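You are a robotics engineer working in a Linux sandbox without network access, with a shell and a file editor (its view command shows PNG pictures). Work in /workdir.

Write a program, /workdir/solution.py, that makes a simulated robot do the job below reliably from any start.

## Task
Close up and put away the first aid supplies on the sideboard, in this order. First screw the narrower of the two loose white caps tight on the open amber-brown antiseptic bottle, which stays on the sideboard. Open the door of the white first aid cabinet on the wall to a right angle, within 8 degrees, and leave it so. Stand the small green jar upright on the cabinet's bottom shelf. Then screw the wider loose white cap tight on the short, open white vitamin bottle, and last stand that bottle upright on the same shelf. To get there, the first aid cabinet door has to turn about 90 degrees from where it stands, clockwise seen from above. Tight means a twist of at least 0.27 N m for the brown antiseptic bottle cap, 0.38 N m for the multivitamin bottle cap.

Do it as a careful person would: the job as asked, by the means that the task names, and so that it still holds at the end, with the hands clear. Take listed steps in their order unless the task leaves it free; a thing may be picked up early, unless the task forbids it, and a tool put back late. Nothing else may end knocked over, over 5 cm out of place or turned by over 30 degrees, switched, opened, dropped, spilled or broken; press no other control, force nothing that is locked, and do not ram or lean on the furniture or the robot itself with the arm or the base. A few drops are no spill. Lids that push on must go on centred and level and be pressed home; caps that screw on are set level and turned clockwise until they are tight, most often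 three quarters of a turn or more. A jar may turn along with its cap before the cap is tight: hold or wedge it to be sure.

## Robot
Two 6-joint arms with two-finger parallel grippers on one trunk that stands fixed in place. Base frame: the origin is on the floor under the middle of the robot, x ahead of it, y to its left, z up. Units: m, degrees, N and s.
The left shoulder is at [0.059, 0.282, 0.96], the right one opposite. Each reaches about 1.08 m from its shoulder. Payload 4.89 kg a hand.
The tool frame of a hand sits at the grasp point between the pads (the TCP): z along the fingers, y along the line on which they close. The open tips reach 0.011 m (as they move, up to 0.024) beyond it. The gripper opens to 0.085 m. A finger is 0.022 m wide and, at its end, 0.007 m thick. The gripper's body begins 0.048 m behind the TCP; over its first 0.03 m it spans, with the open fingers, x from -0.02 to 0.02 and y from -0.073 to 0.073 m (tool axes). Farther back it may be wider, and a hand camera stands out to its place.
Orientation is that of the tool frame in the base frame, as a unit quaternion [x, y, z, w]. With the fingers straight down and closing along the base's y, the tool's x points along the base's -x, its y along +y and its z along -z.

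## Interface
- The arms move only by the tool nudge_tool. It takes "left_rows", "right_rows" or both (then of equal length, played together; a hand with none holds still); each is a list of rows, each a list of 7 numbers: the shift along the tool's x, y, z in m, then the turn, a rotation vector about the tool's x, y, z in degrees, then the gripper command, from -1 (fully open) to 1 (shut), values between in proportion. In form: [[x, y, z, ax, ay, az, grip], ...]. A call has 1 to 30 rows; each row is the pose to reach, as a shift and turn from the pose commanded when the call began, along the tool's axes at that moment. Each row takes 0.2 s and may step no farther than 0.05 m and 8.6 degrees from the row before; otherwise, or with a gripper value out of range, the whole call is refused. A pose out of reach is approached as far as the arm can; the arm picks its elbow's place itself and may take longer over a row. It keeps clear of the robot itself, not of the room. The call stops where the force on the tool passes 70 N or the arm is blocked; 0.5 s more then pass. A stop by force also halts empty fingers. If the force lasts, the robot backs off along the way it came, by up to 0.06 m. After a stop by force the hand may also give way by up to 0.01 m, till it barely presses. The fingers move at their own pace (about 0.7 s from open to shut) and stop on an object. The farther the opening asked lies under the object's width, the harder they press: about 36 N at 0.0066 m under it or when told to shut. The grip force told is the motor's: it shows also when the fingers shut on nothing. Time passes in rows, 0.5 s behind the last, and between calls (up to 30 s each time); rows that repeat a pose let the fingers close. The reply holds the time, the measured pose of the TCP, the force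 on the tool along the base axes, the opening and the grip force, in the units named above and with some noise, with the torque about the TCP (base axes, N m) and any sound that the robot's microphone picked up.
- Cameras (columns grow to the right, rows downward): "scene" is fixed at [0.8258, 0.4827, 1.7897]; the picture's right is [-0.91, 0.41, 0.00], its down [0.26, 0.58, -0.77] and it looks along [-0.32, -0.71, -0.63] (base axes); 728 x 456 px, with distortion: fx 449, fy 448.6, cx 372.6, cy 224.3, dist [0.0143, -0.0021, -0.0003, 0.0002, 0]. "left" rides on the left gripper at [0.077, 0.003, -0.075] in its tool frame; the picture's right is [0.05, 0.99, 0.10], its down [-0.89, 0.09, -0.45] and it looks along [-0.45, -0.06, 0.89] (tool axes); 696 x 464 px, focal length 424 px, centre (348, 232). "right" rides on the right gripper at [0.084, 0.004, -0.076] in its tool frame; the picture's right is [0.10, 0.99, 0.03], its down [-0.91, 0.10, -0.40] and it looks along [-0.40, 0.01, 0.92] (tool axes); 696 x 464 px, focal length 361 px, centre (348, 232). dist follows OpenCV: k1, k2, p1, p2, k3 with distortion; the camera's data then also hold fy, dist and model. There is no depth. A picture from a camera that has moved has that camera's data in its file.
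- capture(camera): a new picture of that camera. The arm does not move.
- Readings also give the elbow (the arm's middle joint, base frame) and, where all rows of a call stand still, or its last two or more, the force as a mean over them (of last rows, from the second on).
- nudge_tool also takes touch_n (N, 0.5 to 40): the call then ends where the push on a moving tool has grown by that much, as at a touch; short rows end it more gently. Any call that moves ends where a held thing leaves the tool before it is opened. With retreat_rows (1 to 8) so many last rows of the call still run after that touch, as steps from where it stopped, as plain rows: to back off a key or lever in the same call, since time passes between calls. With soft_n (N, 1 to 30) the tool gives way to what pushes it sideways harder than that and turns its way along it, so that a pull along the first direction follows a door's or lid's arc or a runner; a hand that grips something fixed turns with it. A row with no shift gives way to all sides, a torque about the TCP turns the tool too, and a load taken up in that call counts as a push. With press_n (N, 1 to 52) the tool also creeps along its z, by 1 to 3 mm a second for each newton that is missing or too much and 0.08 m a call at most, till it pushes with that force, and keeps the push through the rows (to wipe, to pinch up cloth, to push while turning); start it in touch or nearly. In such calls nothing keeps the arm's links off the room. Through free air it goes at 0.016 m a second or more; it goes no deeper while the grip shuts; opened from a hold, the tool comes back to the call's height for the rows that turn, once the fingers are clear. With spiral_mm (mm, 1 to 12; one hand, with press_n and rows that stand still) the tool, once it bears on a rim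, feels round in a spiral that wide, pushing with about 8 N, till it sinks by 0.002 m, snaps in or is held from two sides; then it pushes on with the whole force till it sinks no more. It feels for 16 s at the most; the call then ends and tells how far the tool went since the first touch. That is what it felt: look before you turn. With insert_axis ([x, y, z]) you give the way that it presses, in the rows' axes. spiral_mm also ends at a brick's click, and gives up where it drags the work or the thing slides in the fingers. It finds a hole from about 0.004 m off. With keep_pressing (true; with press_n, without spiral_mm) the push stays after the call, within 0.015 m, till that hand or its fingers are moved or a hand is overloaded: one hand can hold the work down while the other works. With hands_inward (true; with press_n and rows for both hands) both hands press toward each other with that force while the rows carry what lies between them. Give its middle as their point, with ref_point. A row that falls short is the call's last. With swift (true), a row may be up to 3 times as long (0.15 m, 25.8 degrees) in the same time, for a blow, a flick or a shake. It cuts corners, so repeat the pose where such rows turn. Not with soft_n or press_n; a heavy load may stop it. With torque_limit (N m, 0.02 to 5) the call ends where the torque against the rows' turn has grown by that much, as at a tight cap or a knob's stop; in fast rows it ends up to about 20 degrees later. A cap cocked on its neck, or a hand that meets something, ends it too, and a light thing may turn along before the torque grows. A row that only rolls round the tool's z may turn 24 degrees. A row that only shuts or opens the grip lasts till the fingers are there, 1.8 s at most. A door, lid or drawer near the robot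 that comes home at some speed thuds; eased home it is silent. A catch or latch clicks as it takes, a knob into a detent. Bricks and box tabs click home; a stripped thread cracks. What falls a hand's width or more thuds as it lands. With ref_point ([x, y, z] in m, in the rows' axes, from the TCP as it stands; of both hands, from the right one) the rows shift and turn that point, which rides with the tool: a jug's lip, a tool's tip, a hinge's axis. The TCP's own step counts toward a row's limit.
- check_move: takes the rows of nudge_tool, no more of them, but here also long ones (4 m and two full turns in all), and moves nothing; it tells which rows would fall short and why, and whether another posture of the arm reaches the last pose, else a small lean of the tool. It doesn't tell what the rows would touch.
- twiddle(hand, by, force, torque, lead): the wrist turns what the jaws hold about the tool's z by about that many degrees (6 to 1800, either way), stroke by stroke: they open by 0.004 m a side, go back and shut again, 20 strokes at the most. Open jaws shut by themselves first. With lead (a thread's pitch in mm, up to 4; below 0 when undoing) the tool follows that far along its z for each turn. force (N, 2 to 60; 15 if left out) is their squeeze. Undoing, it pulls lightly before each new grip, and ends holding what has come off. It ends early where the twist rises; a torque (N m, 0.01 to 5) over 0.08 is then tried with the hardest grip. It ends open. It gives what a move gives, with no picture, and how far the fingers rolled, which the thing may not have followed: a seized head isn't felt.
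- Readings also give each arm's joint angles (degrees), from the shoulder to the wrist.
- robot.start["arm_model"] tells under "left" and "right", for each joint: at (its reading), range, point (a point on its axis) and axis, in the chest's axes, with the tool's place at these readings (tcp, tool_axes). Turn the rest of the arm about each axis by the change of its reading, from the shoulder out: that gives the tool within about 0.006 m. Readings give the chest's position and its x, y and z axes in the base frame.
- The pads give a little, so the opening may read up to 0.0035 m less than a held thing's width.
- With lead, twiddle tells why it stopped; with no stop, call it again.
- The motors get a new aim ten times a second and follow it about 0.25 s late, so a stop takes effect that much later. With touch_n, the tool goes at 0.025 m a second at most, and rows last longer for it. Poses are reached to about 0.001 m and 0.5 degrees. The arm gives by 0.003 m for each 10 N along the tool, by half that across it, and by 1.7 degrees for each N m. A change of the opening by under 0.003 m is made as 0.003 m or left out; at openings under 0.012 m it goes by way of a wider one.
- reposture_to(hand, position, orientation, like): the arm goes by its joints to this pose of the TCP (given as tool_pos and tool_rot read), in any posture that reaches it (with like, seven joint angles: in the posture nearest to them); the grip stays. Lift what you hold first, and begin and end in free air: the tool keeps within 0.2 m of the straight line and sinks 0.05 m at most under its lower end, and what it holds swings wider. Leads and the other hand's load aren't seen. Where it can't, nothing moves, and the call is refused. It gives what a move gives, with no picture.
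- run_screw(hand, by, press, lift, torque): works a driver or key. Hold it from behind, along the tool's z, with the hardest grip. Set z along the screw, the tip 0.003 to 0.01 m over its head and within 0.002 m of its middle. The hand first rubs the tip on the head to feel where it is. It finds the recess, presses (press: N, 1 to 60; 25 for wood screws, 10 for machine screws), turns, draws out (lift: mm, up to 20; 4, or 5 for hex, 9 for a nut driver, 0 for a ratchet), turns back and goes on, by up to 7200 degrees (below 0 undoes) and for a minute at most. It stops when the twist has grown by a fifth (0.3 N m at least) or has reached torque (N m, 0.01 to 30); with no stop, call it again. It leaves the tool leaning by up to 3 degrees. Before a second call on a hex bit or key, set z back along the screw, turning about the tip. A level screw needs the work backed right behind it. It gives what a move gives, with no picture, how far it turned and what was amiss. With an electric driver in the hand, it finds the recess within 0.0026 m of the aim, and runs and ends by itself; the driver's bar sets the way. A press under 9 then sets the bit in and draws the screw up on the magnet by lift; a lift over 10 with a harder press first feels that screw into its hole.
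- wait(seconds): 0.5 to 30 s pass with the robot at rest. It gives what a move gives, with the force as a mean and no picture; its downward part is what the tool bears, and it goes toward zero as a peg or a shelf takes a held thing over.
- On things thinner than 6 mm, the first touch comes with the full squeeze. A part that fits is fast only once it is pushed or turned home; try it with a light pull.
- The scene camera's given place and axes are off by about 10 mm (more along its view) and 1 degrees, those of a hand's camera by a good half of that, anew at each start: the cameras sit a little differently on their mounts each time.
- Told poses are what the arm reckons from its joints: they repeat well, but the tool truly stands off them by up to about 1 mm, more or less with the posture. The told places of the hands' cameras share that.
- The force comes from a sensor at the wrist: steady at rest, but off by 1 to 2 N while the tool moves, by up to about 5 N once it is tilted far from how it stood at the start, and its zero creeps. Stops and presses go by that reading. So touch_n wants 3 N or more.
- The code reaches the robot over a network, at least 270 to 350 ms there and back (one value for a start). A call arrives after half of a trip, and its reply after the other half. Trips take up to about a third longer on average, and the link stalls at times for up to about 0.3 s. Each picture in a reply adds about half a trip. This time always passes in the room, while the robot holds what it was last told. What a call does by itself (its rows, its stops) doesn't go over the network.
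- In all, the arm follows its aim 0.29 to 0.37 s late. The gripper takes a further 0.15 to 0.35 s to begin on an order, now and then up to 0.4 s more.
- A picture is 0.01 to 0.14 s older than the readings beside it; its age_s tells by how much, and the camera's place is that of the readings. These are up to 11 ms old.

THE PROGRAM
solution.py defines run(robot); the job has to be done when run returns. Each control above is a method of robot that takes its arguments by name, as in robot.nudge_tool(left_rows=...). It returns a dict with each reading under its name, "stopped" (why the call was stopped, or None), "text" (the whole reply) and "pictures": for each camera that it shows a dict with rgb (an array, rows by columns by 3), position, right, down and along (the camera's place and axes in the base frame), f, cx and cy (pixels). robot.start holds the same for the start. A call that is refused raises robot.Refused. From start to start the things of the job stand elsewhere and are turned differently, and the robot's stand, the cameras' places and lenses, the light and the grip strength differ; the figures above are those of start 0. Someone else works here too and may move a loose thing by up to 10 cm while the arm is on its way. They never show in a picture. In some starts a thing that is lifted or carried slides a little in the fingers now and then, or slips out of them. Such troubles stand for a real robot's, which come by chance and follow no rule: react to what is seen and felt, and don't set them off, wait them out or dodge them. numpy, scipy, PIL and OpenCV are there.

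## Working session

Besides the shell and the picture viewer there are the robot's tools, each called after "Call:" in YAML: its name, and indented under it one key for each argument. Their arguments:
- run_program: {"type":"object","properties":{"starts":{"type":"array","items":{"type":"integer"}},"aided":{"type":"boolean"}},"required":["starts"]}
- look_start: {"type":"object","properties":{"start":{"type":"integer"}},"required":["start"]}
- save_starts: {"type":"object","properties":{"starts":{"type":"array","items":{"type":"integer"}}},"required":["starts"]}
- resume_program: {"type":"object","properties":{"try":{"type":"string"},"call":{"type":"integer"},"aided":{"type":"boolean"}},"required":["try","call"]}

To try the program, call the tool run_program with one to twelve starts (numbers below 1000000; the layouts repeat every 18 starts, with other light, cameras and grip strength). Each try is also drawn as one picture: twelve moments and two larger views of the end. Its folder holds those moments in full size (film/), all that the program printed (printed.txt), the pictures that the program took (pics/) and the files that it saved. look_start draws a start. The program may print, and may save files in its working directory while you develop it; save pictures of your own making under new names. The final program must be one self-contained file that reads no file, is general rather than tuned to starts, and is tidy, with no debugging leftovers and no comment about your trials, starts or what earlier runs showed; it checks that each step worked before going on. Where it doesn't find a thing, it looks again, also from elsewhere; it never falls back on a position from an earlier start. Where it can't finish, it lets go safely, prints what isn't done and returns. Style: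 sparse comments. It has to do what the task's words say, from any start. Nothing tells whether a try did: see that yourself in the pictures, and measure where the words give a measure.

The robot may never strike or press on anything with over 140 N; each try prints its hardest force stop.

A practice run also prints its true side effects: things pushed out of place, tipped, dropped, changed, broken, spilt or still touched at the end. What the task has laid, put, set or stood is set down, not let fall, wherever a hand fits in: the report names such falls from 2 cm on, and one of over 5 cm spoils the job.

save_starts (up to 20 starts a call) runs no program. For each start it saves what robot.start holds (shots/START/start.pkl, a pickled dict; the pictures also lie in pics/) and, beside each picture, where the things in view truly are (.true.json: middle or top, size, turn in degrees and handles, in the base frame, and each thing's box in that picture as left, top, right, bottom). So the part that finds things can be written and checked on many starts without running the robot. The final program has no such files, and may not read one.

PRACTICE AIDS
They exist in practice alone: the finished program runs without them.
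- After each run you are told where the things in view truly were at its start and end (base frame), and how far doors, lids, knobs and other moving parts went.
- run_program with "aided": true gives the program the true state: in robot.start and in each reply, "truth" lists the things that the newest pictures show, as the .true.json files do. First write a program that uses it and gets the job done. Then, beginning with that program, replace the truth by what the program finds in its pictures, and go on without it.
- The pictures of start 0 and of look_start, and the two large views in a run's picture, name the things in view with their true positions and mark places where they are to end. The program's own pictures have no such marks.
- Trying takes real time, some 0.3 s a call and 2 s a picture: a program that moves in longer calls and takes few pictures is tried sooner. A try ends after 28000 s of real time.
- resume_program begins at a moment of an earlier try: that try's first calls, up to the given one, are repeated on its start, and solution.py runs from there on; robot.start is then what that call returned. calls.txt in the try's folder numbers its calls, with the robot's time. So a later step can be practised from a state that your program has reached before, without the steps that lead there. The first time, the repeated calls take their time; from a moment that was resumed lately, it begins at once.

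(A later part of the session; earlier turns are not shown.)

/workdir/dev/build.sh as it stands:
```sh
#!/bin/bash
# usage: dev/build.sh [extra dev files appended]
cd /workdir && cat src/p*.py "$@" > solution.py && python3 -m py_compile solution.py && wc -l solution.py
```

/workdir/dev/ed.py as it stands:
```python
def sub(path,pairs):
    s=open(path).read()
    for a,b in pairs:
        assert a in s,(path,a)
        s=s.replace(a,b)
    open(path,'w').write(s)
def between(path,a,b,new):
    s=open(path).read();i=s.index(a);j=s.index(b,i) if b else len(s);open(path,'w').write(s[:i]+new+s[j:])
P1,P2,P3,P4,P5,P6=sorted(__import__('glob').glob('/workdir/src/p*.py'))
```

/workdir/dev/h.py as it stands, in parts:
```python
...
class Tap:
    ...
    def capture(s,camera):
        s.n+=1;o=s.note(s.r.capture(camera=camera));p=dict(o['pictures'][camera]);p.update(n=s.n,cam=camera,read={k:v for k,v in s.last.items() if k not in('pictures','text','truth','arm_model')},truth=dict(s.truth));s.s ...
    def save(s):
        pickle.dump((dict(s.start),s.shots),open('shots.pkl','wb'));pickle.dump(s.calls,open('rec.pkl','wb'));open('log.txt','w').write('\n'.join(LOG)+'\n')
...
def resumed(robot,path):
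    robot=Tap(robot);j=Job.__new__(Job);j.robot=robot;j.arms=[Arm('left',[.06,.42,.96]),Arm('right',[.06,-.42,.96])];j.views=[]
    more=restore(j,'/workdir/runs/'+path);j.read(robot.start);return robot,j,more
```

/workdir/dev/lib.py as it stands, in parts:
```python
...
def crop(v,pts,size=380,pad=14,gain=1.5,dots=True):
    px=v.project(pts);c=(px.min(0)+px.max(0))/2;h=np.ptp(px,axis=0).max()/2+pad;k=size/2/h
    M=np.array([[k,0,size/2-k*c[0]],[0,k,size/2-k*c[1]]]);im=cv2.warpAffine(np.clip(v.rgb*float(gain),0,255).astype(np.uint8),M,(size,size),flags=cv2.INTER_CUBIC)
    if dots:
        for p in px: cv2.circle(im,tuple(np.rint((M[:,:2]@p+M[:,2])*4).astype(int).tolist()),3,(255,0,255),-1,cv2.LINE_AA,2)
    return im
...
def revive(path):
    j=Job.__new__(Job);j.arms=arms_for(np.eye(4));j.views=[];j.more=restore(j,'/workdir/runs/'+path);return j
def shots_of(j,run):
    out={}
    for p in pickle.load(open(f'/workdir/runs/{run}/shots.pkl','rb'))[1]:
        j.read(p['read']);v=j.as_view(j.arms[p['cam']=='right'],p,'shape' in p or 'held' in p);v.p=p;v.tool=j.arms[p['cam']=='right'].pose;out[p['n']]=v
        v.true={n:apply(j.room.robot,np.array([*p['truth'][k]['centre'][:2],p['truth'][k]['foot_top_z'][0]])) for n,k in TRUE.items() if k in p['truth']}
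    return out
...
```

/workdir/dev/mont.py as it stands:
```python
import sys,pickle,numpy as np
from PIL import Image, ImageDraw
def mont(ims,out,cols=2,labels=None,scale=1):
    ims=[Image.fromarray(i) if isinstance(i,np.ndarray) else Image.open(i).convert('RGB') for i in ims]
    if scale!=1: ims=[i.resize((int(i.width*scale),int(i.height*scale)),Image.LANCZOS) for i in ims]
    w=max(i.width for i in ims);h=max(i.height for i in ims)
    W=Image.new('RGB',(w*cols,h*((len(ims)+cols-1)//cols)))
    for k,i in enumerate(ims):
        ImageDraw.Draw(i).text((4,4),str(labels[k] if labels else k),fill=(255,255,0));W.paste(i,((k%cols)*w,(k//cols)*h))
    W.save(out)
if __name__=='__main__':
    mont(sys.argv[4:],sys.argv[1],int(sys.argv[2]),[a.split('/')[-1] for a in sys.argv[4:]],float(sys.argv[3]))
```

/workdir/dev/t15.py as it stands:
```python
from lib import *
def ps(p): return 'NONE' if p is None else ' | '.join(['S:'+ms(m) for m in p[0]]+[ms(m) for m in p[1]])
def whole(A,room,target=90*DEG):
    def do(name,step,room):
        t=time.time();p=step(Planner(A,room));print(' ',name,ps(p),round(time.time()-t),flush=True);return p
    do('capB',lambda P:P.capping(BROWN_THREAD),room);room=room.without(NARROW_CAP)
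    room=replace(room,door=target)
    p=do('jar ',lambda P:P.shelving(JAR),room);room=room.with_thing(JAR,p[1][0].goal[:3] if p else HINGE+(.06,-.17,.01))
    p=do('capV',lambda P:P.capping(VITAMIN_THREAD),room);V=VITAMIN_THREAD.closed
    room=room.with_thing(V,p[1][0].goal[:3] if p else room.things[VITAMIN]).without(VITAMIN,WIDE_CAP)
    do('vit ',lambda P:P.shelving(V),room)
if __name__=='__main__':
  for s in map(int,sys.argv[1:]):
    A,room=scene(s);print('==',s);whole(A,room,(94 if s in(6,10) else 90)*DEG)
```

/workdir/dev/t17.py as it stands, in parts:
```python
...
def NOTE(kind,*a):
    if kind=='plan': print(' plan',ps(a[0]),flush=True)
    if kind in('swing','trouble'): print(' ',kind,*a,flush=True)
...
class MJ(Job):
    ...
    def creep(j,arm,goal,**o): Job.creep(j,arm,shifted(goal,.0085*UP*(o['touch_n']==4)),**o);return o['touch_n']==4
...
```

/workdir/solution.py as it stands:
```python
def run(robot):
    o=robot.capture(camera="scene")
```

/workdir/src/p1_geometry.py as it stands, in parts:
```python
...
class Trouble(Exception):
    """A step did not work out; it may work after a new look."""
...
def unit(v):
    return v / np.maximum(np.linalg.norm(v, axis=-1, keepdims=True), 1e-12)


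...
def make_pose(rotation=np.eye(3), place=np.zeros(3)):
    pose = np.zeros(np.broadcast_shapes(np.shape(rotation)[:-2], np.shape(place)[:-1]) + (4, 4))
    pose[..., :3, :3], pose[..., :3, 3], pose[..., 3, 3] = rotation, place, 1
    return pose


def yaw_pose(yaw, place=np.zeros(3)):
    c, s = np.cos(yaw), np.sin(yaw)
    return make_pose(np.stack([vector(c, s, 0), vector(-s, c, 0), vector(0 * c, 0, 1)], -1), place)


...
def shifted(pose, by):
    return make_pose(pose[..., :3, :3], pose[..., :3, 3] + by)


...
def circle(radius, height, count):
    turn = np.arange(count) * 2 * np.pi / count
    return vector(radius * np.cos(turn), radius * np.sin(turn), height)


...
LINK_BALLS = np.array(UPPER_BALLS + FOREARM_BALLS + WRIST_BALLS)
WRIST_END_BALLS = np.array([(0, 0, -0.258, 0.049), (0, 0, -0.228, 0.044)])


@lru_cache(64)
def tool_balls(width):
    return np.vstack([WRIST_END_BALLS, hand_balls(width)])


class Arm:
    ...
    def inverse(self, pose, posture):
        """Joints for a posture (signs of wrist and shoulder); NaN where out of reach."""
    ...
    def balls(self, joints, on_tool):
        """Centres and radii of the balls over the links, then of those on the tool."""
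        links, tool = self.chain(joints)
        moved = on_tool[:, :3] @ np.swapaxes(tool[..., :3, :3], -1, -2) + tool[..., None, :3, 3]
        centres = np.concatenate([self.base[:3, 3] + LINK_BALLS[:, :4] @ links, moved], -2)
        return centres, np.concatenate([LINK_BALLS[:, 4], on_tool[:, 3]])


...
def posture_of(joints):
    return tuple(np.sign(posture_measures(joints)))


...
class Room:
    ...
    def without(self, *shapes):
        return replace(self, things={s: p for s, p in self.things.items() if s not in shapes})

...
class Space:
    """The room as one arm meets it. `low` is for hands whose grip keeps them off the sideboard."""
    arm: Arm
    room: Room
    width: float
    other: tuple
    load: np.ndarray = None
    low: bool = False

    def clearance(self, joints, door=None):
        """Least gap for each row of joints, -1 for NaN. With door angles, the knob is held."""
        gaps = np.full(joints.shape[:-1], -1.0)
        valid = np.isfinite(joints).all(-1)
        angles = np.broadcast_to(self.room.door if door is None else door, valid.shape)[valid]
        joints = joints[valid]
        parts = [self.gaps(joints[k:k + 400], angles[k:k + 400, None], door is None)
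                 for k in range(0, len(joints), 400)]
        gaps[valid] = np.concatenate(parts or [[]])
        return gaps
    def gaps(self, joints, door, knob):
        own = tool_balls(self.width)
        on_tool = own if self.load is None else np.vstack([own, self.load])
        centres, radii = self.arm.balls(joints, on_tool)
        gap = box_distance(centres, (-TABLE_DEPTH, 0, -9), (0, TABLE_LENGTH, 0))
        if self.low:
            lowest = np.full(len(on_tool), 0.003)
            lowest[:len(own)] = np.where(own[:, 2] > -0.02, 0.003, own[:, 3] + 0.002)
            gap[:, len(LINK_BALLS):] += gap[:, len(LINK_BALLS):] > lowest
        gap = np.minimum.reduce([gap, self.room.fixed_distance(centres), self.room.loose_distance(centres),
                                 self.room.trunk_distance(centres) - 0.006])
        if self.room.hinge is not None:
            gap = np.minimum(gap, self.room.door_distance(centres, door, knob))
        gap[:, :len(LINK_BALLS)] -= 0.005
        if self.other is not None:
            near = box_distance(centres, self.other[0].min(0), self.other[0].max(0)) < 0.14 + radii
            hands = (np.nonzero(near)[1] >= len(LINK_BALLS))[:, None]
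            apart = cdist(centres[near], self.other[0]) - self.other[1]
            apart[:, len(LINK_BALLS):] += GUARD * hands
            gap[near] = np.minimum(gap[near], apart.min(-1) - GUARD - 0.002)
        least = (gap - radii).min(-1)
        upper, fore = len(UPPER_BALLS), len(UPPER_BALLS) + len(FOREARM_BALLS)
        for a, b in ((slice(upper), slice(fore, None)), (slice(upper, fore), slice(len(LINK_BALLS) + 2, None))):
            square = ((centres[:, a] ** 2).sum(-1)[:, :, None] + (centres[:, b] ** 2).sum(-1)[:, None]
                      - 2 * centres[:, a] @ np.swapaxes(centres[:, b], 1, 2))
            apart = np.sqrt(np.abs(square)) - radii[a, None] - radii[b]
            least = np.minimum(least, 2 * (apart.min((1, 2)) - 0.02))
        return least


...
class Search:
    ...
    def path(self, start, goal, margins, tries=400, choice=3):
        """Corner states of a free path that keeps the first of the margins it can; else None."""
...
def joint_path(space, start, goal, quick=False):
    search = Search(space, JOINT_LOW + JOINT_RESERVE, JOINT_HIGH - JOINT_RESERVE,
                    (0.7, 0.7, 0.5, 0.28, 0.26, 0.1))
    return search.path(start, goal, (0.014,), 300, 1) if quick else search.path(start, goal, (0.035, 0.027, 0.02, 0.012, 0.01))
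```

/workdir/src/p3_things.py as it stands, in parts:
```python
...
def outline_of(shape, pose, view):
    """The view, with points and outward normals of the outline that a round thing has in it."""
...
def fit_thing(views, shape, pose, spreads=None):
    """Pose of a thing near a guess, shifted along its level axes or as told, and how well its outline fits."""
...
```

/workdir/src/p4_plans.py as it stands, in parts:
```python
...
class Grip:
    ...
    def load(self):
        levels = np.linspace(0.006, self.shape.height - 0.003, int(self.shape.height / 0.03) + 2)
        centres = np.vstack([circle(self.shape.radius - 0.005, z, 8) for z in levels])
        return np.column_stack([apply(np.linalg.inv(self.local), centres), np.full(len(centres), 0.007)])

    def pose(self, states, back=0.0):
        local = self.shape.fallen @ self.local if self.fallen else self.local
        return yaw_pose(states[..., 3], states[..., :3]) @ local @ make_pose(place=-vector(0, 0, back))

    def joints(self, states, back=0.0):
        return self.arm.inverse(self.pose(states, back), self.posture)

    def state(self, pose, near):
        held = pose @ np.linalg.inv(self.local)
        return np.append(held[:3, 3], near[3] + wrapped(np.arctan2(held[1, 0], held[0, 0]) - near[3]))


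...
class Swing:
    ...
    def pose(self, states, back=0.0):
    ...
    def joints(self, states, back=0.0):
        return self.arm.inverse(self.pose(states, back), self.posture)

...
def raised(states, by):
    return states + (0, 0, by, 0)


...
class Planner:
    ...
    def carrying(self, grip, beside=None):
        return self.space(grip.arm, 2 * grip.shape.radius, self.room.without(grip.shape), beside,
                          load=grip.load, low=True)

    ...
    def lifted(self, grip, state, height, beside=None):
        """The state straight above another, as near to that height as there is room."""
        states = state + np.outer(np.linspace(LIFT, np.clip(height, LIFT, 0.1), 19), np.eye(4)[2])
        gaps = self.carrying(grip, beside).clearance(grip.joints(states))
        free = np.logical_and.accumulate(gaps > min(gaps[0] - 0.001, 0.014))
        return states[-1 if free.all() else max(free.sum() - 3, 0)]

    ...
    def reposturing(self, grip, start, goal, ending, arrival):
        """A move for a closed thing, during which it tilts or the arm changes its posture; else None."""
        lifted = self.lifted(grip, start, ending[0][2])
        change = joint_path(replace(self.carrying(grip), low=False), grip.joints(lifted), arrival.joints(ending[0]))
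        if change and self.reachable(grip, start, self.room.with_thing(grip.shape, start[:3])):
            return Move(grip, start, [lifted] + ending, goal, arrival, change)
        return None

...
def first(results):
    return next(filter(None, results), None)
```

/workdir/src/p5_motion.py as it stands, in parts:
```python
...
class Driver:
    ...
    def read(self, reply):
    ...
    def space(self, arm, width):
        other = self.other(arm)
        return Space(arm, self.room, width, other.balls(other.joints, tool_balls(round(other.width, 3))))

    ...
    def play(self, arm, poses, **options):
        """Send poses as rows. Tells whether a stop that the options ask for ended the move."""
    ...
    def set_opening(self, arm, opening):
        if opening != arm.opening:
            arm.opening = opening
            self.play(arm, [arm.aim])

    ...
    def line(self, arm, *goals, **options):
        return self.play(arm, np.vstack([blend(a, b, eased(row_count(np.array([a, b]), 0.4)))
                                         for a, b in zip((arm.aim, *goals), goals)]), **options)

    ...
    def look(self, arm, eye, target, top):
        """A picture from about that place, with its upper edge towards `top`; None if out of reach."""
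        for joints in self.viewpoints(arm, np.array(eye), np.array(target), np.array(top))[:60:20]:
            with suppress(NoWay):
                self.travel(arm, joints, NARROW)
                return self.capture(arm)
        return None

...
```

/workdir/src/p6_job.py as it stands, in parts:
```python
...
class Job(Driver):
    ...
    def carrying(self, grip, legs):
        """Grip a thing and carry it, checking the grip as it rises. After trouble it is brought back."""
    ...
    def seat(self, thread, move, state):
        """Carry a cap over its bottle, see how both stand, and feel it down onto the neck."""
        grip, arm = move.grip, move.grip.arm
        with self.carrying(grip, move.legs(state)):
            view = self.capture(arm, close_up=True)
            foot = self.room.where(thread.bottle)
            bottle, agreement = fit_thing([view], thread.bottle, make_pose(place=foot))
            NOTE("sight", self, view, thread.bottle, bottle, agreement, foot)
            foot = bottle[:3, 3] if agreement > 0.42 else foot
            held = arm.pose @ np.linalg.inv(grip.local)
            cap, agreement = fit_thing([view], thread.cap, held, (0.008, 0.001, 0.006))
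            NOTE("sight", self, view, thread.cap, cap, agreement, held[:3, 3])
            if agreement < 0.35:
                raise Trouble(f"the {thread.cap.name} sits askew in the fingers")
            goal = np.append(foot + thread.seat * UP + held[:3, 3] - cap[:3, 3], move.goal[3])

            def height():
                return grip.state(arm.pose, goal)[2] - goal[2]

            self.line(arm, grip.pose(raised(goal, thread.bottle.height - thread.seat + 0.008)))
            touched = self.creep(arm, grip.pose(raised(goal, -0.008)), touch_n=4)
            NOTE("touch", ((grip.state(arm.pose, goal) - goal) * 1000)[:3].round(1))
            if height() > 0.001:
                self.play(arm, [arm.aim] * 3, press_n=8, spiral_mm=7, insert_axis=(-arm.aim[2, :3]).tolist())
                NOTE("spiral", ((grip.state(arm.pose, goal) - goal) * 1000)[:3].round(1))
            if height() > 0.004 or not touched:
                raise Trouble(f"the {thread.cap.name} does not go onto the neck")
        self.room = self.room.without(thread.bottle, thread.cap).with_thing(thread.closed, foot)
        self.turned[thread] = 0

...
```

```bash
cd /workdir && cat > dev/e12.py <<'E'

def run(robot):
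    raw=robot
    robot,j,more=resumed(robot,'030_start349/k7.pkl')
    R=pickle.load(open('/workdir/runs/030_start349/rec.pkl','rb'))
    arm=j.arms[1]
    j.read(R[203][2]);seated=arm.pose[:3,3].copy();j.read(robot.start)
    for a in j.arms: a.aim=a.pose
    arm.opening=0.044-SQUEEZE;hover=arm.aim.copy()
    foot=np.append(seated[:2],0)
    lens=hover@j.lenses['right'];look=shifted(hover,(foot-lens[:3,3])*(1,1,0))
    print(j.space(arm,.044).clearance(arm.inverse(look[None],posture_of(arm.joints))))
    def tabs():
        j.line(arm,hover,look)
        t=raw.capture(camera='right')['truth'];t=t['things'] if isinstance(t,dict) else t
        j.line(arm,hover)
        return np.array([[*x['centre'],x['yaw'],x['tilt']] for x in t if 'tablet' in x['name']])
    try:
        last=tabs()
        for name,off in TRIALS:
            at=make_pose(hover[:3,:3],seated+np.append(off,0)/1000)
            j.line(arm,shifted(at,0.02*UP))
            t=j.creep(arm,shifted(at,-0.008*UP),touch_n=4);h=(arm.pose[2,3]-seated[2])*1e3;sp=None
            if h>2:
                j.play(arm,[arm.aim]*3,press_n=8,spiral_mm=7,insert_axis=(-arm.aim[2,:3]).tolist());sp=((arm.pose[:3,3]-seated)*1e3).round(1)
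            f=arm.force.round(1)
            stuck=j.creep(arm,shifted(arm.aim,0.02*UP),touch_n=6)
            if stuck: print('stuck',((arm.pose[:3,3]-seated)*1e3).round(1),arm.force);break
            now=tabs();d=cdist(now[:,:3],last[:,:3]);k=d.argmin(1)
            print(off,'h',round(h,1),sp,f,'n',len(now),'move',(d.min(1).max()*1e3).round(1),'yaw',np.abs(now[:,3]-last[k,3]).max(),'tilt',now[:,4].max());last=now
    finally: robot.save()
TRIALS=[('a',o) for o in [(0,0),(1,0),(-1,0),(0,1),(0,-1),(2,0),(4,1),(-3,0),(0,3),(0,-3),(4,1),(0,0)]]
E
dev/build.sh dev/h.py dev/e12.py
```

```text
2146 solution.py
```

Call:
resume_program:
  try: "030_start349"
  call: 199
  aided: true

```text
start 349: the program ran to its end; ended at 864 s after 20 calls; force stops 0; side effects: pill bottle is still touched; pill bottle/cap is still touched; picture: runs/038_start349/film.png
truly, at the start (base frame, m): brown antiseptic bottle middle [0.59, -0.678, 0.867], turned 39.0 degrees; first aid cabinet door middle [0.536, -0.703, 1.35], turned to 0.0 degrees (shut 0.0, open 105.0); green balm jar middle [0.546, -0.511, 0.826], turned 40.0 degrees; multivitamin bottle middle [0.241, -0.655, 0.849], turned 117.0 degrees
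truly, at the end (base frame, m): brown antiseptic bottle middle [0.589, -0.679, 0.867], turned 36.0 degrees; first aid cabinet door middle [0.546, -0.445, 1.35], turned to 91.4 degrees (shut 0.0, open 105.0); multivitamin bottle middle [0.481, -0.5, 0.851], turned 117.0 degrees; multivitamin bottle cap middle [0.481, -0.5, 0.897], turned 87.0 degrees; tumbler middle [0.675, -0.427, 0.847], turned -159.0 degrees; brown antiseptic bottle cap middle [0.589, -0.679, 0.928], turned -36.0 degrees; teaspoon middle [0.643, -0.329, 0.808], turned -125.0 degrees; surface cleaner bottle middle [0.706, -0.673, 0.913], turned -157.0 degrees; surface cleaner bottle trigger middle [0.735, -0.661, 0.981], turned to -0.0 degrees (shut 0.0, open 20.0); medicine bottle middle [0.595, -0.791, 0.869], turned -178.0 degrees; water bottle middle [0.804, -0.579, 0.907], turned -70.0 degrees; lid middle [0.804, -0.579, 1.011], turned -70.0 degrees; box of plasters middle [0.666, -0.686, 1.185], turned -137.0 degrees; top sideboard drawer middle [0.788, -0.306, 0.631], slid to 0.0 (shut 0.0, open 0.308); right sideboard door middle [0.361, -0.515, 0.425], turned to 0.0 degrees (shut 0.0, open 108.0)
truly, parts that move: first aid cabinet door turns from 0 (shut) to 105 (open) degrees: 0 at the start, 0 to 91.4 on the way, 91.4 at the end; surface cleaner bottle trigger turns from 0 (shut) to 20 (open) degrees: -0 at the start, -0 to -0 on the way, -0 at the end; top sideboard drawer slides from 0 (shut) to 308 (open) mm: 0 at the start, 0 to 0 on the way, 0 at the end; right sideboard door turns from 0 (shut) to 108 (open) degrees: 0 at the start, 0 to 0 on the way, 0 at the end
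[-0.009]
(0, 0) h 11.5 [ 0.  -0.7 -0.2] [-0.5 -0.1  5.4] n 7 move 3.6 yaw 5.0 tilt 2.0
(1, 0) h 11.5 [-0.2 -1.9 -0.2] [-0.2  0.1  6. ] n 7 move 1.4 yaw 1.0 tilt 3.0
stuck [-0.9 -0.7  2.6] [ 1.1029 -0.56    0.1   ]
```

```bash
cd /workdir && python3 - <<'E'
import sys;sys.path.insert(0,'dev')
from ed import *
between('dev/e12.py',"    try:\n        last",None,'''    def h(): return (arm.pose[2,3]-seated[2])*1e3
    def off_it():
        for k in range(6):
            if not j.creep(arm,shifted(arm.aim,(0.02-h()/1000)*UP),touch_n=4): return k
            j.line(arm,shifted(arm.aim,-h()/1000*UP));c=arm.aim[:3,3]
            j.line(arm,yaw_pose(10*DEG,c)@shifted(arm.aim,-c))
        raise Trouble('stuck')
    try:
        last=tabs();good=np.array([-.3,-1.2])
        for name,off in TRIALS:
            n=0;sp=None
            for n in range(12):
                o=good+off+(RANDOM.normal(size=2)*.7 if n else 0)
                at=make_pose(hover[:3,:3],seated+np.append(o,0)/1000)
                j.line(arm,shifted(at,0.016*UP))
                t=j.creep(arm,shifted(at,dict(drop=0.007,part=0.007,part4=0.004).get(name,-0.008)*UP),touch_n=4);h0=h()
                if name[0] in 'sr' or h0<8.5: break
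            if name[0]=='s' and h0>4:
                j.play(arm,[arm.aim]*3,press_n=int(name[1:]),spiral_mm=7,insert_axis=(-arm.aim[2,:3]).tolist())
            sp=((arm.pose[:3,3]-seated)*1e3).round(1)
            if name=='drop' and h0<8.5:
                j.set_opening(arm,.058);j.line(arm,at);j.set_opening(arm,.044-SQUEEZE)
            k=off_it()
            now=tabs();d=cdist(now[:,:3],last[:,:3]);m=d.argmin(1)
            print(name,off,n,'h',round(h0,1),sp,'st',k,'n',len(now),'move',(d.min(1).max()*1e3).round(1),'yaw',np.abs(now[:,3]-last[m,3]).max(),'tilt',now[:,4].max());last=now
    finally: robot.save()
TRIALS=[('rim',(3,0)),('part',(0,0)),('part4',(0,0)),('direct',(0,0)),('s3',(3,1)),('drop',(0,0)),('s8',(4,1)),('direct',(0,0)),('s3',(-2,2)),('s8',(-2,2)),('drop',(0,0)),('part4',(0,0)),('s3',(1,-3)),('s8',(1,-3)),('direct',(0,0)),('s8',(4,2)),('s3',(4,2))]
''')
E
dev/build.sh dev/h.py dev/e12.py
```

```text
2158 solution.py
```

Call:
resume_program:
  try: "030_start349"
  call: 199
  aided: true

```text
start 349: the program crashed; ended at 1140 s after 133 calls; force stops 0; side effects: pill bottle is still touched; pill bottle/cap is still touched; picture: runs/039_start349/film.png
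truly, at the start (base frame, m): brown antiseptic bottle middle [0.59, -0.678, 0.867], turned 39.0 degrees; first aid cabinet door middle [0.536, -0.703, 1.35], turned to 0.0 degrees (shut 0.0, open 105.0); green balm jar middle [0.546, -0.511, 0.826], turned 40.0 degrees; multivitamin bottle middle [0.241, -0.655, 0.849], turned 117.0 degrees
truly, at the end (base frame, m): brown antiseptic bottle middle [0.589, -0.679, 0.867], turned 36.0 degrees; first aid cabinet door middle [0.546, -0.445, 1.35], turned to 91.4 degrees (shut 0.0, open 105.0); multivitamin bottle middle [0.482, -0.5, 0.851], turned 126.0 degrees; multivitamin bottle cap middle [0.482, -0.5, 0.896], turned 103.0 degrees; tumbler middle [0.675, -0.427, 0.847], turned -159.0 degrees; brown antiseptic bottle cap middle [0.589, -0.679, 0.928], turned -36.0 degrees; teaspoon middle [0.643, -0.329, 0.808], turned -125.0 degrees; surface cleaner bottle middle [0.706, -0.673, 0.913], turned -157.0 degrees; surface cleaner bottle trigger middle [0.735, -0.661, 0.981], turned to -0.0 degrees (shut 0.0, open 20.0); medicine bottle middle [0.595, -0.791, 0.869], turned -178.0 degrees; water bottle middle [0.804, -0.579, 0.907], turned -70.0 degrees; lid middle [0.804, -0.579, 1.011], turned -70.0 degrees; box of plasters middle [0.666, -0.686, 1.185], turned -137.0 degrees; top sideboard drawer middle [0.788, -0.306, 0.631], slid to 0.0 (shut 0.0, open 0.308); right sideboard door middle [0.361, -0.515, 0.425], turned to 0.0 degrees (shut 0.0, open 108.0)
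truly, parts that move: first aid cabinet door turns from 0 (shut) to 105 (open) degrees: 0 at the start, 0 to 91.4 on the way, 91.4 at the end; surface cleaner bottle trigger turns from 0 (shut) to 20 (open) degrees: -0 at the start, -0 to -0 on the way, -0 at the end; top sideboard drawer slides from 0 (shut) to 308 (open) mm: 0 at the start, 0 to 0 on the way, 0 at the end; right sideboard door turns from 0 (shut) to 108 (open) degrees: 0 at the start, 0 to 0 on the way, 0 at the end
[-0.009]
rim (3, 0) 0 h 11.3 [ 2.2 -1.4 11.3] st 0 n 7 move 1.4 yaw 1.0 tilt 2.0
part (0, 0) 0 h 7.0 [-0.2 -1.7  7. ] st 0 n 7 move 1.0 yaw 0.0 tilt 2.0
part4 (0, 0) 2 h 4.5 [-0.2 -1.1  4.5] st 0 n 7 move 0.0 yaw 0.0 tilt 2.0
direct (0, 0) 0 h 0.8 [ 0.7 -1.2  0.8] st 0 n 7 move 1.4 yaw 0.0 tilt 2.0
s3 (3, 1) 0 h 11.4 [ 1.  -0.7  0.1] st 1 n 7 move 1.4 yaw 0.0 tilt 2.0
drop (0, 0) 2 h 7.3 [ 0.5 -0.7  7.3] st 1 n 7 move 0.0 yaw 0.0 tilt 1.0
s8 (4, 1) 0 h 12.0 [-0.7 -0.3  0.3] st 1 n 7 move 2.0 yaw 5.0 tilt 2.0
direct (0, 0) 0 h 0.4 [-0.5 -0.3  0.4] st 1 n 7 move 1.0 yaw 1.0 tilt 3.0
s3 (-2, 2) 0 h 11.7 [-0.8 -0.1  0.3] st 1 n 7 move 2.2 yaw 0.0 tilt 3.0
s8 (-2, 2) 0 h 11.8 [0.3 0.2 0.4] st 1 n 7 move 2.8 yaw 16.0 tilt 2.0
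drop (0, 0) 0 h 7.2 [-0.7 -0.8  7.2] st 1 n 7 move 3.3 yaw 1.0 tilt 2.0
part4 (0, 0) 0 h 4.0 [-1.2 -1.6  4. ] st 0 n 7 move 2.8 yaw 1.0 tilt 2.0
s3 (1, -3) 0 h 12.3 [ 0.5 -1.5 -0.4] st 1 n 7 move 3.6 yaw 3.0 tilt 2.0
# 119 nudge_tool {'right hand out of reach, approached as far as the arm can': 'row 5 (row 5: joint 6 at its end (1 is at the shoulder); short by 0.002 m and 3.
Traceback (most recent call last):
  File "solution.py", line 2154, in run
    k=off_it()
  File "solution.py", line 2137, in off_it
    j.line(arm,yaw_pose(10*DEG,c)@shifted(arm.aim,-c))
    ~~~~~~^^^^^^^^^^^^^^^^^^^^^^^^^^^^^^^^^^^^^^^^^^^^
  File "solution.py", line 1534, in line
    return self.play(arm, np.vstack([blend(a, b, eased(row_count(np.array([a, b]), 0.4)))
           ~~~~~~~~~^^^^^^^^^^^^^^^^^^^^^^^^^^^^^^^^^^^^^^^^^^^^^^^^^^^^^^^^^^^^^^^^^^^^^
  File "solution.py", line 1487, in play
    raise Trouble(f"the {arm.name} arm fell short of its aim")
<run_path>.Trouble: the right arm fell short of its aim
```

```bash
cd /workdir && python3 - <<'E'
import sys;sys.path.insert(0,'dev')
from ed import *
sub(P1,[('''    """The room as one arm meets it. `low` is for hands whose grip keeps them off the sideboard."""''',
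'''    """The room as one arm meets it.

    `low` is for hands whose grip keeps them off the sideboard; a load may tilt as far as `lean`.
    """'''),
('''    low: bool = False

''','''    low: bool = False
    lean: float = np.pi

'''),
('''        least = (gap - radii).min(-1)
''','''        least = (gap - radii).min(-1)
        if self.load is not None:
            axis = unit(centres[:, -1] - centres[:, -1 - LOAD_RING])
            least = np.minimum(least, 0.3 * (self.lean - np.arccos(np.clip(axis[:, 2], -1, 1))))
'''),
('''WRIST_END_BALLS = np.array([(0, 0, -0.258, 0.049), (0, 0, -0.228, 0.044)])
''','''WRIST_END_BALLS = np.array([(0, 0, -0.258, 0.049), (0, 0, -0.228, 0.044)])
LOAD_RING = 8  # a held thing is covered by rings of so many balls
''')])
sub(P4,[('circle(self.shape.radius - 0.005, z, 8)','circle(self.shape.radius - 0.005, z, LOAD_RING)'),
('load=grip.load, low=True)','load=grip.load, low=True, lean=(180 if grip.fallen else 70) * DEG)'),
('''        lifted = self.lifted(grip, start, ending[0][2])
        change = joint_path(replace(self.carrying(grip), low=False), grip.joints(lifted), arrival.joints(ending[0]))
''','''        lifted, space = self.lifted(grip, start, ending[0][2]), self.carrying(grip)
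        change = first(joint_path(replace(space, low=False, lean=share * space.lean),
                                  grip.joints(lifted), arrival.joints(ending[0])) for share in (0.6, 1))
''')])
between(P6,"            self.line(arm, grip.pose(raised(goal, thread.bottle.height","        self.room = self.room.without(thread.bottle, thread.cap)",
'''            over = grip.pose(raised(goal, thread.bottle.height - thread.seat + 0.008))
            self.line(arm, over)
            for press in (4, 4, 8):
                touched = self.creep(arm, grip.pose(raised(goal, -0.008)), touch_n=4)
                NOTE("touch", ((grip.state(arm.pose, goal) - goal) * 1000)[:3].round(1))
                if on_rim():
                    self.play(arm, [arm.aim] * 3, press_n=press, spiral_mm=7, insert_axis=(-arm.aim[2, :3]).tolist())
                    NOTE("spiral", ((grip.state(arm.pose, goal) - goal) * 1000)[:3].round(1))
                if not on_rim() or self.line(arm, shifted(arm.aim, 0.004 * UP), over, touch_n=8):
                    break
            if on_rim() or not touched:
                raise Trouble(f"the {thread.cap.name} does not go onto the neck")
''')
sub(P6,[('''            def height():
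                return grip.state(arm.pose, goal)[2] - goal[2]
''','''            def on_rim():
                return grip.state(arm.pose, goal)[2] > goal[2] + 0.004
''')])
E
cat dev/t17.py | head -60; python3 - <<'E'
import pickle
R=pickle.load(open('/workdir/runs/030_start352/rec.pkl','rb'))
for n in range(288,300):
    if n in R: print(n,R[n][0],{k:v for k,v in R[n][1].items() if 'rows' not in k},str(R[n][2]['stopped'])[:300])
E
grep -n -B6 "TROUBLE # 299" runs/030_start352/log.txt | cut -c1-200
```

```text
from mock import *
import lib
from t15 import ps
def NOTE(kind,*a):
    if kind=='plan': print(' plan',ps(a[0]),flush=True)
    if kind in('swing','trouble'): print(' ',kind,*a,flush=True)
lib.NOTE=NOTE;lib.is_gone=lambda *a:False;lib.fit_thing=lambda v,s,p,*a:(p,1)
class MJ(Job):
    def survey(j):
        A,room=scene(j.s);j.move_frame(np.linalg.inv(room.robot));j.room=replace(room,clutter=None)
        for a,b in zip(j.arms,A): a.rest=b.rest
        j.room=room
    def sight(j,view,shape,foot,*a): return foot+np.r_[RANDOM.normal(size=2)*.001,0]
    def clasp(j,arm,r,name): j.set_opening(arm,2*r)
    def creep(j,arm,goal,**o): Job.creep(j,arm,shifted(goal,.0085*UP*(o['touch_n']==4)),**o);return o['touch_n']==4
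    def screw(j,th,m,state):
        j.clasp(m.grip.arm,th.cap.radius,'');j.play(m.grip.arm,m.grip.pose(np.linspace(state,m.goal,36)))
    def look_with_either(j,look,name):
        v=Job.look_with_either(j,look,name);lib.find_door_angle=lambda *a:j.room.door;print('  look',name,v.eye.round(2));return v
    def check_shelf(j): j.look_with_either(SHELF_LOOK,'shelf')
if __name__=='__main__':
  for s in map(int,sys.argv[1:]):
    m=Mock(start(s));j=MJ(m);j.s=s;t=time.time();print('==',s)
    try:
        for name,step in j.steps(): step()
    except Exception: print(''.join(traceback.format_exc().splitlines(True)[-12:]))
    print(s,'cpu',round(time.time()-t),'sim',round(m.t),m.calls,flush=True)
289 nudge_tool {} None
290 nudge_tool {'touch_n': 4} stopped in row 9 (left hand): the force on the tool changed by as much as was asked; the commanded pose now lies on the row's line, as far along as the tool got
291 nudge_tool {'press_n': 8, 'spiral_mm': 7, 'insert_axis': [0.335752581274941, -0.0034090613890825905, 0.9419440442338705]} None
292 wait {'seconds': 0.5} None
293 nudge_tool {'touch_n': 10} None
294 nudge_tool {} None
295 nudge_tool {'touch_n': 4} stopped in row 19 (left hand): the force on the tool changed by as much as was asked; the commanded pose now lies on the row's line, as far along as the tool got
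296 nudge_tool {} None
297 nudge_tool {} None
298 nudge_tool {} None
299 nudge_tool {} None
76-sight #288 vitamin bottle agr 0.61 wood 0.83 off [-5.8 -2.5 0. ] err [nan nan nan] None
77-sight #288 wide cap agr 0.54 wood 0.83 off [3.5 0.3 0.5] err [nan nan nan] None
78-touch [-0.5 -0. 10.9]
79-# 291 nudge_tool {'the left tool went since the first touch': '[-0.0019, -0.0052, -0.0004]'}
80-spiral [-5.1 -1.8 10.5]
81-held # 291 0.0428
82:TROUBLE # 299 the wide cap does not go onto the neck
```

```bash
cd /workdir && sed -n 1,159p src/p3_things.py
```

```text
# ---------------------------------------------------------------- things on the sideboard

def wood_tones(views):
    """The tones of the sideboard's top in each camera."""
    spots, tones = grid(np.arange(-0.4, 0, 0.01), np.arange(0.02, 0.6, 0.01), [0]), {}
    for view in views:
        pixels = view.project(spots)
        tones.setdefault(view.camera, []).extend(sample(view.tones, pixels[view.sees(pixels)]))
    return {camera: np.median(seen, 0) for camera, seen in tones.items()}


def outline_of(shape, pose, view):
    """The view, with points and outward normals of the outline that a round thing has in it."""
    eye = apply(np.linalg.inv(pose), view.eye)
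    radii, heights = np.array(shape.outline).T
    outward, upward = np.r_[0, np.diff(heights), 0], np.r_[-1, -np.diff(radii), 1]
    points, tangents = [], []
    for k, (radius, height) in enumerate(shape.outline):
        ring = circle(radius, height, 48)
        around = unit(ring * (1, 1, 0))
        below, above = (np.sum((outward[j] * around + upward[j] * UP) * (eye - ring), 1) > 0 for j in (k, k + 1))
        points.append(ring[below != above])
        tangents.append(np.cross(UP, around[below != above]) * np.where(above, 1, -1)[below != above, None])
        if k and abs(share := (radius - upward[k] / outward[k] * (eye[2] - height)) / np.hypot(*eye[:2])) < 1:
            for side in (-1, 1):
                turn = yaw_pose(np.arctan2(eye[1], eye[0]) + side * np.arccos(share))
                low, high = apply(turn, vector(radii[k - 1:k + 1], 0, heights[k - 1:k + 1]))
                points.append(np.linspace(low, high, int(np.linalg.norm(high - low) / 0.002) + 2)[1:-1])
                tangents.append(np.broadcast_to(side * (high - low), points[-1].shape))
    points, tangents = np.vstack(points), np.vstack(tangents)
    sight = unit(eye - points)
    way = points[:, None] + np.arange(0.003, 0.07, 0.003)[:, None] * sight[:, None]
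    shown = (np.hypot(way[..., 0], way[..., 1]) > shape.radius_at(way[..., 2]) - 0.0003).all(1)
    return view, apply(pose, points[shown]), unit(np.cross(tangents, sight))[shown] @ pose[:3, :3].T


def colour_score(views, shape, feet, stance=np.eye(4)):
    """For each place: how well the thing's colour fills its body there, and ends around it."""
    levels = np.linspace(shape.coloured_from + 0.004, 0.8 * shape.height, 3)
    body = np.vstack([circle(0.7 * shape.radius_at(z), z, 6) for z in levels])
    air = np.vstack([circle(shape.radius_at(z) + 0.012, z, 8) for z in (0, shape.height)]
                    + [circle(0.005, shape.height + 0.03, 4)])
    shares = []
    for points in (apply(stance, body), apply(stance, air)):
        total, count = 0, 0.2 * len(points)
        for view in views:
            pixels = view.project(feet[:, None] + points)
            seen = view.sees(pixels)
            total = total + (sample(view.colours[shape.colour], pixels) * seen).sum(1)
            count = count + seen.sum(1)
        shares.append(total / count)
    return shares[0], 1 - shares[1]


def fit_thing(views, shape, pose, spreads=None):
    """Pose of a thing near a guess, shifted along its level axes or as told, and how well its outline fits."""
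    spreads = spreads or 0.008 * (np.abs(pose[2, :3]) < 0.5)
    outlines = [outline_of(shape, pose, view) for view in views]

    def score(tries):
        return sum(edge_score(view, points + (tries @ pose[:3, :3].T)[:, None], normals).sum(1)
                   for view, points, normals in outlines)

    pose = pose @ make_pose(place=scan(score, np.zeros(3), (spreads, 0.0008)))
    axes = pose[:3, :3].T[np.flatnonzero(spreads)]
    for _ in range(2):
        amounts, agreement = fit_edges([outline_of(shape, pose, view) for view in views], lambda _: axes)
        pose = shifted(pose, amounts @ axes)
    return pose, agreement


def likely_places(views, shape, stances, count, near=None):
    """The places, on the sideboard or close round a given one, where the colours suit a thing best."""
    if near is None:
        feet = grid(np.arange(-TABLE_DEPTH, -shape.radius, 0.006), np.arange(0, 0.85, 0.006), [0])
    else:
        feet = near + grid(*[(-0.004, 0, 0.004)] * 2, [0])
    filled, ended = np.stack([colour_score(views, shape, feet, stance) for stance in stances], 1)
    score, places = (filled ** 2 * ended * (filled > 0.4)).max(0), []
    while len(places) < count and score.max() > 0.05:
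        places.append(feet[score.argmax()])
        score[np.linalg.norm(feet - places[-1], axis=1) < 0.016] = 0
    return places


def best_match(views, shape, guesses):
    """How far the best of these poses exceeds the least believable fit, and that pose refined."""
    found = []
    for guess in guesses:
        pose, agreement = fit_thing(views, shape, guess)
        (filled,), (ended,) = colour_score(views, shape, np.zeros((1, 3)), pose)
        found.append((agreement * ramp(filled, 0.25, 0.6) * ramp(ended, 0.1, 0.4), pose))
        DEBUG.append((agreement, filled, ended, pose[:3, 3]))
    quality, pose = max(found, key=lambda match: match[0], default=(0, None))
    return quality - {"white": 0.6, "pale": 0.52}.get(shape.colour, 0.4), pose


def find_thing(views, shape, near=None):
    """Foot of a thing that stands upright on the sideboard or close to a place; None if not seen."""
    places = likely_places(views, shape, [np.eye(4)], 12, near)
    excess, pose = best_match(views, shape, [make_pose(place=place) for place in places])
    return pose[:3, 3] if excess > 0 else None


def find_fallen(views, shape):
    """Place and heading of a thing if it lies on its side; else None."""
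    upright = [make_pose(place=place) for place in likely_places(views, shape, [np.eye(4)], 12)]
    stances = yaw_pose(np.arange(0, 360, 10) * DEG) @ shape.fallen
    lying = [shifted(stance, place) for place in likely_places(views, shape, stances[:18:3], 3) for stance in stances]
    excess, pose = best_match(views, shape, upright + lying)
    if pose is None or pose[2, 2] > 0.5:
        return None
    middle = pose @ np.linalg.inv(shape.fallen)
    excess, pose = best_match(views, shape, middle @ yaw_pose(np.arange(-6, 7, 2) * DEG) @ shape.fallen)
    middle = pose @ np.linalg.inv(shape.fallen)
    return np.array([*middle[:2, 3], 0, np.arctan2(middle[1, 0], middle[0, 0])]) if excess > 0 else None


def find_bottle(views, thread, tight):
    """Feet of a bottle and its cap, or of the two as one where the cap sits on the neck."""
    cap = None if tight else find_thing(views, thread.cap)
    bottle = find_thing(views, thread.closed if cap is None else thread.bottle)
    if cap is None and bottle is not None:
        if tight or find_thing(views, thread.cap, bottle + thread.seat * UP) is not None:
            return {thread.closed: bottle}
    return {thread.bottle: bottle, thread.cap: cap}


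def is_gone(view, shape, foot, stance=np.eye(4)):
    """Whether bare wood shows where a thing ought to be."""
    return colour_score([view], replace(shape, colour="wood", coloured_from=0), foot[None], stance)[0][0] > 0.68


def map_clutter(views, known):
    """Which cells over the sideboard may hold something other than the known (shape, foot) pairs."""
    xs, ys, heights = (corner + CELL * np.arange(count) for corner, count in zip(FIELD_CORNER, FIELD_CELLS))
    ground, votes = vector(xs[:, None], ys, 0), np.zeros(FIELD_CELLS, np.float32)
    for view in views:
        bare = cv2.morphologyEx(view.colours["wood"] * view.unmasked, cv2.MORPH_OPEN, np.ones((5, 5)))
        _, patches, sizes, _ = cv2.connectedComponentsWithStats(np.uint8(bare > 0.3))
        bare *= sizes[patches, cv2.CC_STAT_AREA] > 3000
        votes += np.dstack([sample(bare, view.project(ground + height * UP)) for height in heights])
    doubtful = votes < 0.8
    gap = np.minimum.reduce([post_distance(ground, foot, shape.radius, 1) for shape, foot in known], initial=1)
    covered = (ndimage.binary_fill_holes(doubtful[:, :, 0] | doubtful[:, :, 1]) & (gap > 0.008)
               & (box_distance(ground, (0.006 - TABLE_DEPTH, 0.006, -1), (-0.006, 9, 1)) < 0))
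    solid = ndimage.binary_opening(covered, iterations=3)
    aside = ndimage.distance_transform_edt(~solid) * CELL
    tops = np.logical_and.accumulate(doubtful, 2).sum(2) * CELL * solid
    tops = np.minimum(ndimage.maximum_filter(tops, 13), TALLEST_CLUTTER)
    overhang = np.interp(heights, (0, 0.1, 0.15), (0.002, 0.01, 0.025))
    filled = doubtful & (heights <= tops[..., None]) & (aside[..., None] <= overhang)
    filled[:, :, :3] |= (covered & (gap > 0.02))[..., None]
    return filled


DEBUG = []
```

```bash
cd /workdir && cat > dev/t40.py <<'E'
import re,glob,sys,numpy as np
def vec(s): return np.array([float(x) for x in s.split()])
for f in sorted(sum([glob.glob(f'/workdir/runs/{p}*/log.txt') for p in sys.argv[1:]],[])):
    L=[l for l in open(f).read().splitlines() if l.split(' ')[0] in('sight','touch','spiral')]
    for i,l in enumerate(L):
        if l.startswith('touch') and L[i-1].startswith('sight'):
            b,c=L[i-2],L[i-1];V=lambda s:[vec(x) for x in re.findall(r'\[([^\]]*)\]',s)]
            end=V(L[i+1])[0] if L[i+1].startswith('spiral') else None
            print(f.split('/')[3][9:],b.split()[1],b.split()[2][:3],re.search(r'agr (\S+)',b)[1],V(b)[0][:2],'cap',re.search(r'agr (\S+)',c)[1],V(c)[0],'ok' if end is None or V(l)[0][2]<4 else end[:2])
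E
python3 dev/t40.py 029 030
```

```text
306 #58 ant 0.62 [1.3 0.3] cap 0.66 [-1.5 -0.2 -2.8] ok
306 #162 vit 0.57 [ 2.6 -2.2] cap 0.75 [-0.9 -0.3 -1.9] ok
307 #43 ant 0.37 [0.9 1.9] cap 0.76 [-0.7  0.3  0.5] ok
307 #138 vit 0.55 [1.  0.6] cap 0.76 [0.9 0.1 0.3] ok
308 #45 ant 0.54 [1.6 2. ] cap 0.73 [ 1.2  2.  -2. ] ok
308 #140 vit 0.59 [1.4 1.9] cap 0.72 [-1.2  1.3 -2.5] [-1.8  0.5]
309 #42 ant 0.60 [ 0.8 -0.7] cap 0.70 [ 1.  -1.4  1.3] ok
309 #128 vit 0.61 [ 4.2 -3.9] cap 0.73 [0.1 0.2 0.5] ok
310 #45 ant 0.47 [1.  2.7] cap 0.66 [ 0.6  1.2 -0.4] [ 0.5 -1.6]
310 #146 vit 0.56 [-2.2 -1.6] cap 0.61 [-0.4 -0.8 -1. ] ok
311 #48 ant 0.71 [ 0.8 -0. ] cap 0.70 [ 0.  -0.2  0.4] ok
311 #140 vit 0.53 [-0.2  4.9] cap 0.70 [ 0.9 -1.1 -2. ] [ 1. -5.]
312 #61 ant 0.54 [ 0.8 -0.8] cap 0.53 [ 0.8 -0.5 -0.3] ok
312 #228 vit 0.76 [-0.1 -0.3] cap 0.75 [-0.7  1.4 -1.2] [0.  2.5]
313 #61 ant 0.56 [-0.4  5.4] cap 0.75 [ 1.1  1.3 -0.3] [-0.6 -2.2]
313 #266 vit 0.57 [1.6 2.7] cap 0.76 [ 2.2  0.  -2.2] [ 2.2 -1.5]
314 #46 ant 0.42 [0.3 0.3] cap 0.62 [ 7.1  0.1 -6. ] ok
314 #128 vit 0.62 [ 2.4 -0.5] cap 0.58 [ 2.7 -4.5 -0.2] [ 2.6 -4.6]
316 #61 ant 0.63 [-1.  2.] cap 0.48 [2.3 0.1 2.3] [ 0.7 -0.4]
316 #199 vit 0.51 [-3.5  1.4] cap 0.61 [-2.  -1.2 -5.6] [-0.4 -1.9]
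317 #47 ant 0.72 [ 1.3 -0.5] cap 0.71 [ 0.8 -0.5  0.3] [ 1.5 -0. ]
317 #160 vit 0.57 [ 1.6 -1.5] cap 0.77 [ 0.6 -0.6 -1.1] ok
318 #39 ant 0.57 [ 0.4 -2.7] cap 0.60 [ 0.8 -6.5 -5.8] ok
318 #126 vit 0.58 [1.  1.1] cap 0.75 [-0.9 -0.4 -1.1] ok
319 #41 ant 0.42 [-3.2 -2.2] cap 0.77 [-0.9  0.2  1.9] [2.5 0.8]
319 #125 vit 0.62 [ 0.7 -1.2] cap 0.69 [0.8 0.3 0.4] ok
324 #52 ant 0.70 [ 1.  -0.1] cap 0.75 [-0.8  0.2  0.3] ok
324 #176 vit 0.61 [ 0.4 -1.1] cap 0.72 [1.5 0.8 0.1] ok
330 #54 ant 0.47 [ 2.3 -1.1] cap 0.54 [ 0.8 -1.2 -2. ] ok
330 #174 vit 0.72 [ 3.5 -3.8] cap 0.80 [-0.3  0.2 -1.3] ok
331 #55 ant 0.62 [ 2.4 -1.1] cap 0.77 [ 0.5 -0.6 -0.4] ok
331 #164 vit 0.59 [0.3 0.3] cap 0.78 [-0.8 -0.1 -1.3] [-1.2  0.7]
333 #42 ant 0.55 [ 0. -0.] cap 0.76 [-0.4  0.7 -2. ] ok
333 #136 vit 0.71 [ 1.8 -1.1] cap 0.77 [ 0.3  0.4 -0.5] ok
334 #58 ant 0.59 [0.3 1.1] cap 0.59 [ 1.5 -0.  -2. ] [ 0.5 -0.4]
334 #183 vit 0.52 [0.1 3.1] cap 0.61 [ 1.3  0.  -1.8] [ 2.1 -0.7]
348 #59 ant 0.62 [2.1 1. ] cap 0.62 [ 0.1  0.1 -1.2] ok
348 #296 vit 0.77 [ 1.4 -0.2] cap 0.76 [-0.2  0.1 -0.4] [-0.8  1.3]
349 #54 ant 0.52 [-1.4  0.9] cap 0.75 [ 1.6 -0.2 -1.2] ok
349 #200 vit 0.57 [5.7 0.5] cap 0.77 [-0.  -0.6 -1.1] [-4.  -1.1]
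352 #54 ant 0.56 [0.3 1.2] cap 0.47 [ 5.6 -0.8 -6.2] ok
352 #288 vit 0.61 [-5.8 -2.5] cap 0.54 [3.5 0.3 0.5] [-5.1 -1.8]
352 #357 vit 0.58 [-1.2 -0.4] cap 0.67 [ 2.7  0.7 -1.8] [2.4 0.2]
```

```bash
cd /workdir/dev && cat > t41.py <<'E'
from lib import *
import re
def seatings(pats):
    "hover views with the bottle's place by the holder, and by where the cap finally went"
    out=[]
    for f in sorted(sum([glob.glob(f'/workdir/runs/{p}*/log.txt') for p in pats],[])):
        run=f.split('/')[3];L=[l for l in open(f).read().splitlines() if l.split(' ')[0] in('sight','touch','spiral')]
        V=lambda s:[np.array([float(y) for y in x.split()]) for x in re.findall(r'\[([^\]]*)\]',s)]
        j=revive(f'{run}/k0.pkl');S=None
        for i,l in enumerate(L):
            if l.startswith('touch') and L[i-1].startswith('sight'):
                S=S or shots_of(j,run);b,c=L[i-2],L[i-1];n=int(b.split()[1][1:]);v=S[n];th=VITAMIN_THREAD if 'vit' in b else BROWN_THREAD
                j.read(v.p['read']);holder=j.arms[v.p['cam']=='left']
                z=holder.pose[:3,2];foot=(holder.pose[:3,3]+.007*z)*(1,1,0)
                end=V(L[i+1])[0] if L[i+1].startswith('spiral') and V(l)[0][2]>4 else np.zeros(3)
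                truth=foot+(V(b)[0]+end)*(1,1,0)/1000 if end[2]<4 else None
                hb=holder.balls(holder.joints,tool_balls(round(holder.width,3)))
                v.__dict__.pop('tones',None);p=v.p;v.p=None
                out.append((run,n,th is VITAMIN_THREAD,v,foot,truth,hb,p['foot'],V(c)[0]/1000))
    return out
if __name__=='__main__':
    D=seatings(['029','030']);pickle.dump([(*d[:3],d[3].__dict__,*d[4:]) for d in D],open('/tmp/seat.pkl','wb'));ims=[]
    for run,n,vit,v,foot,truth,hb,held,co in D:
        if (run[-3:],n) in [('349',200),('311',140),('352',288),('314',128),('313',61),('319',41),('309',128),('312',228)]:
            sh=VITAMIN if vit else BROWN;cap=WIDE_CAP if vit else NARROW_CAP;pose,a=fit_thing([v],sh,make_pose(place=foot))
            ims.append(crop(v,np.vstack([outline_of(sh,pose,v)[1],outline_of(cap,make_pose(place=held+co),v)[1]]),360,gain=1.2))
    mont(ims,'/workdir/view/a.png',4)
E
python3 t41.py
```

```text
(no output)
```

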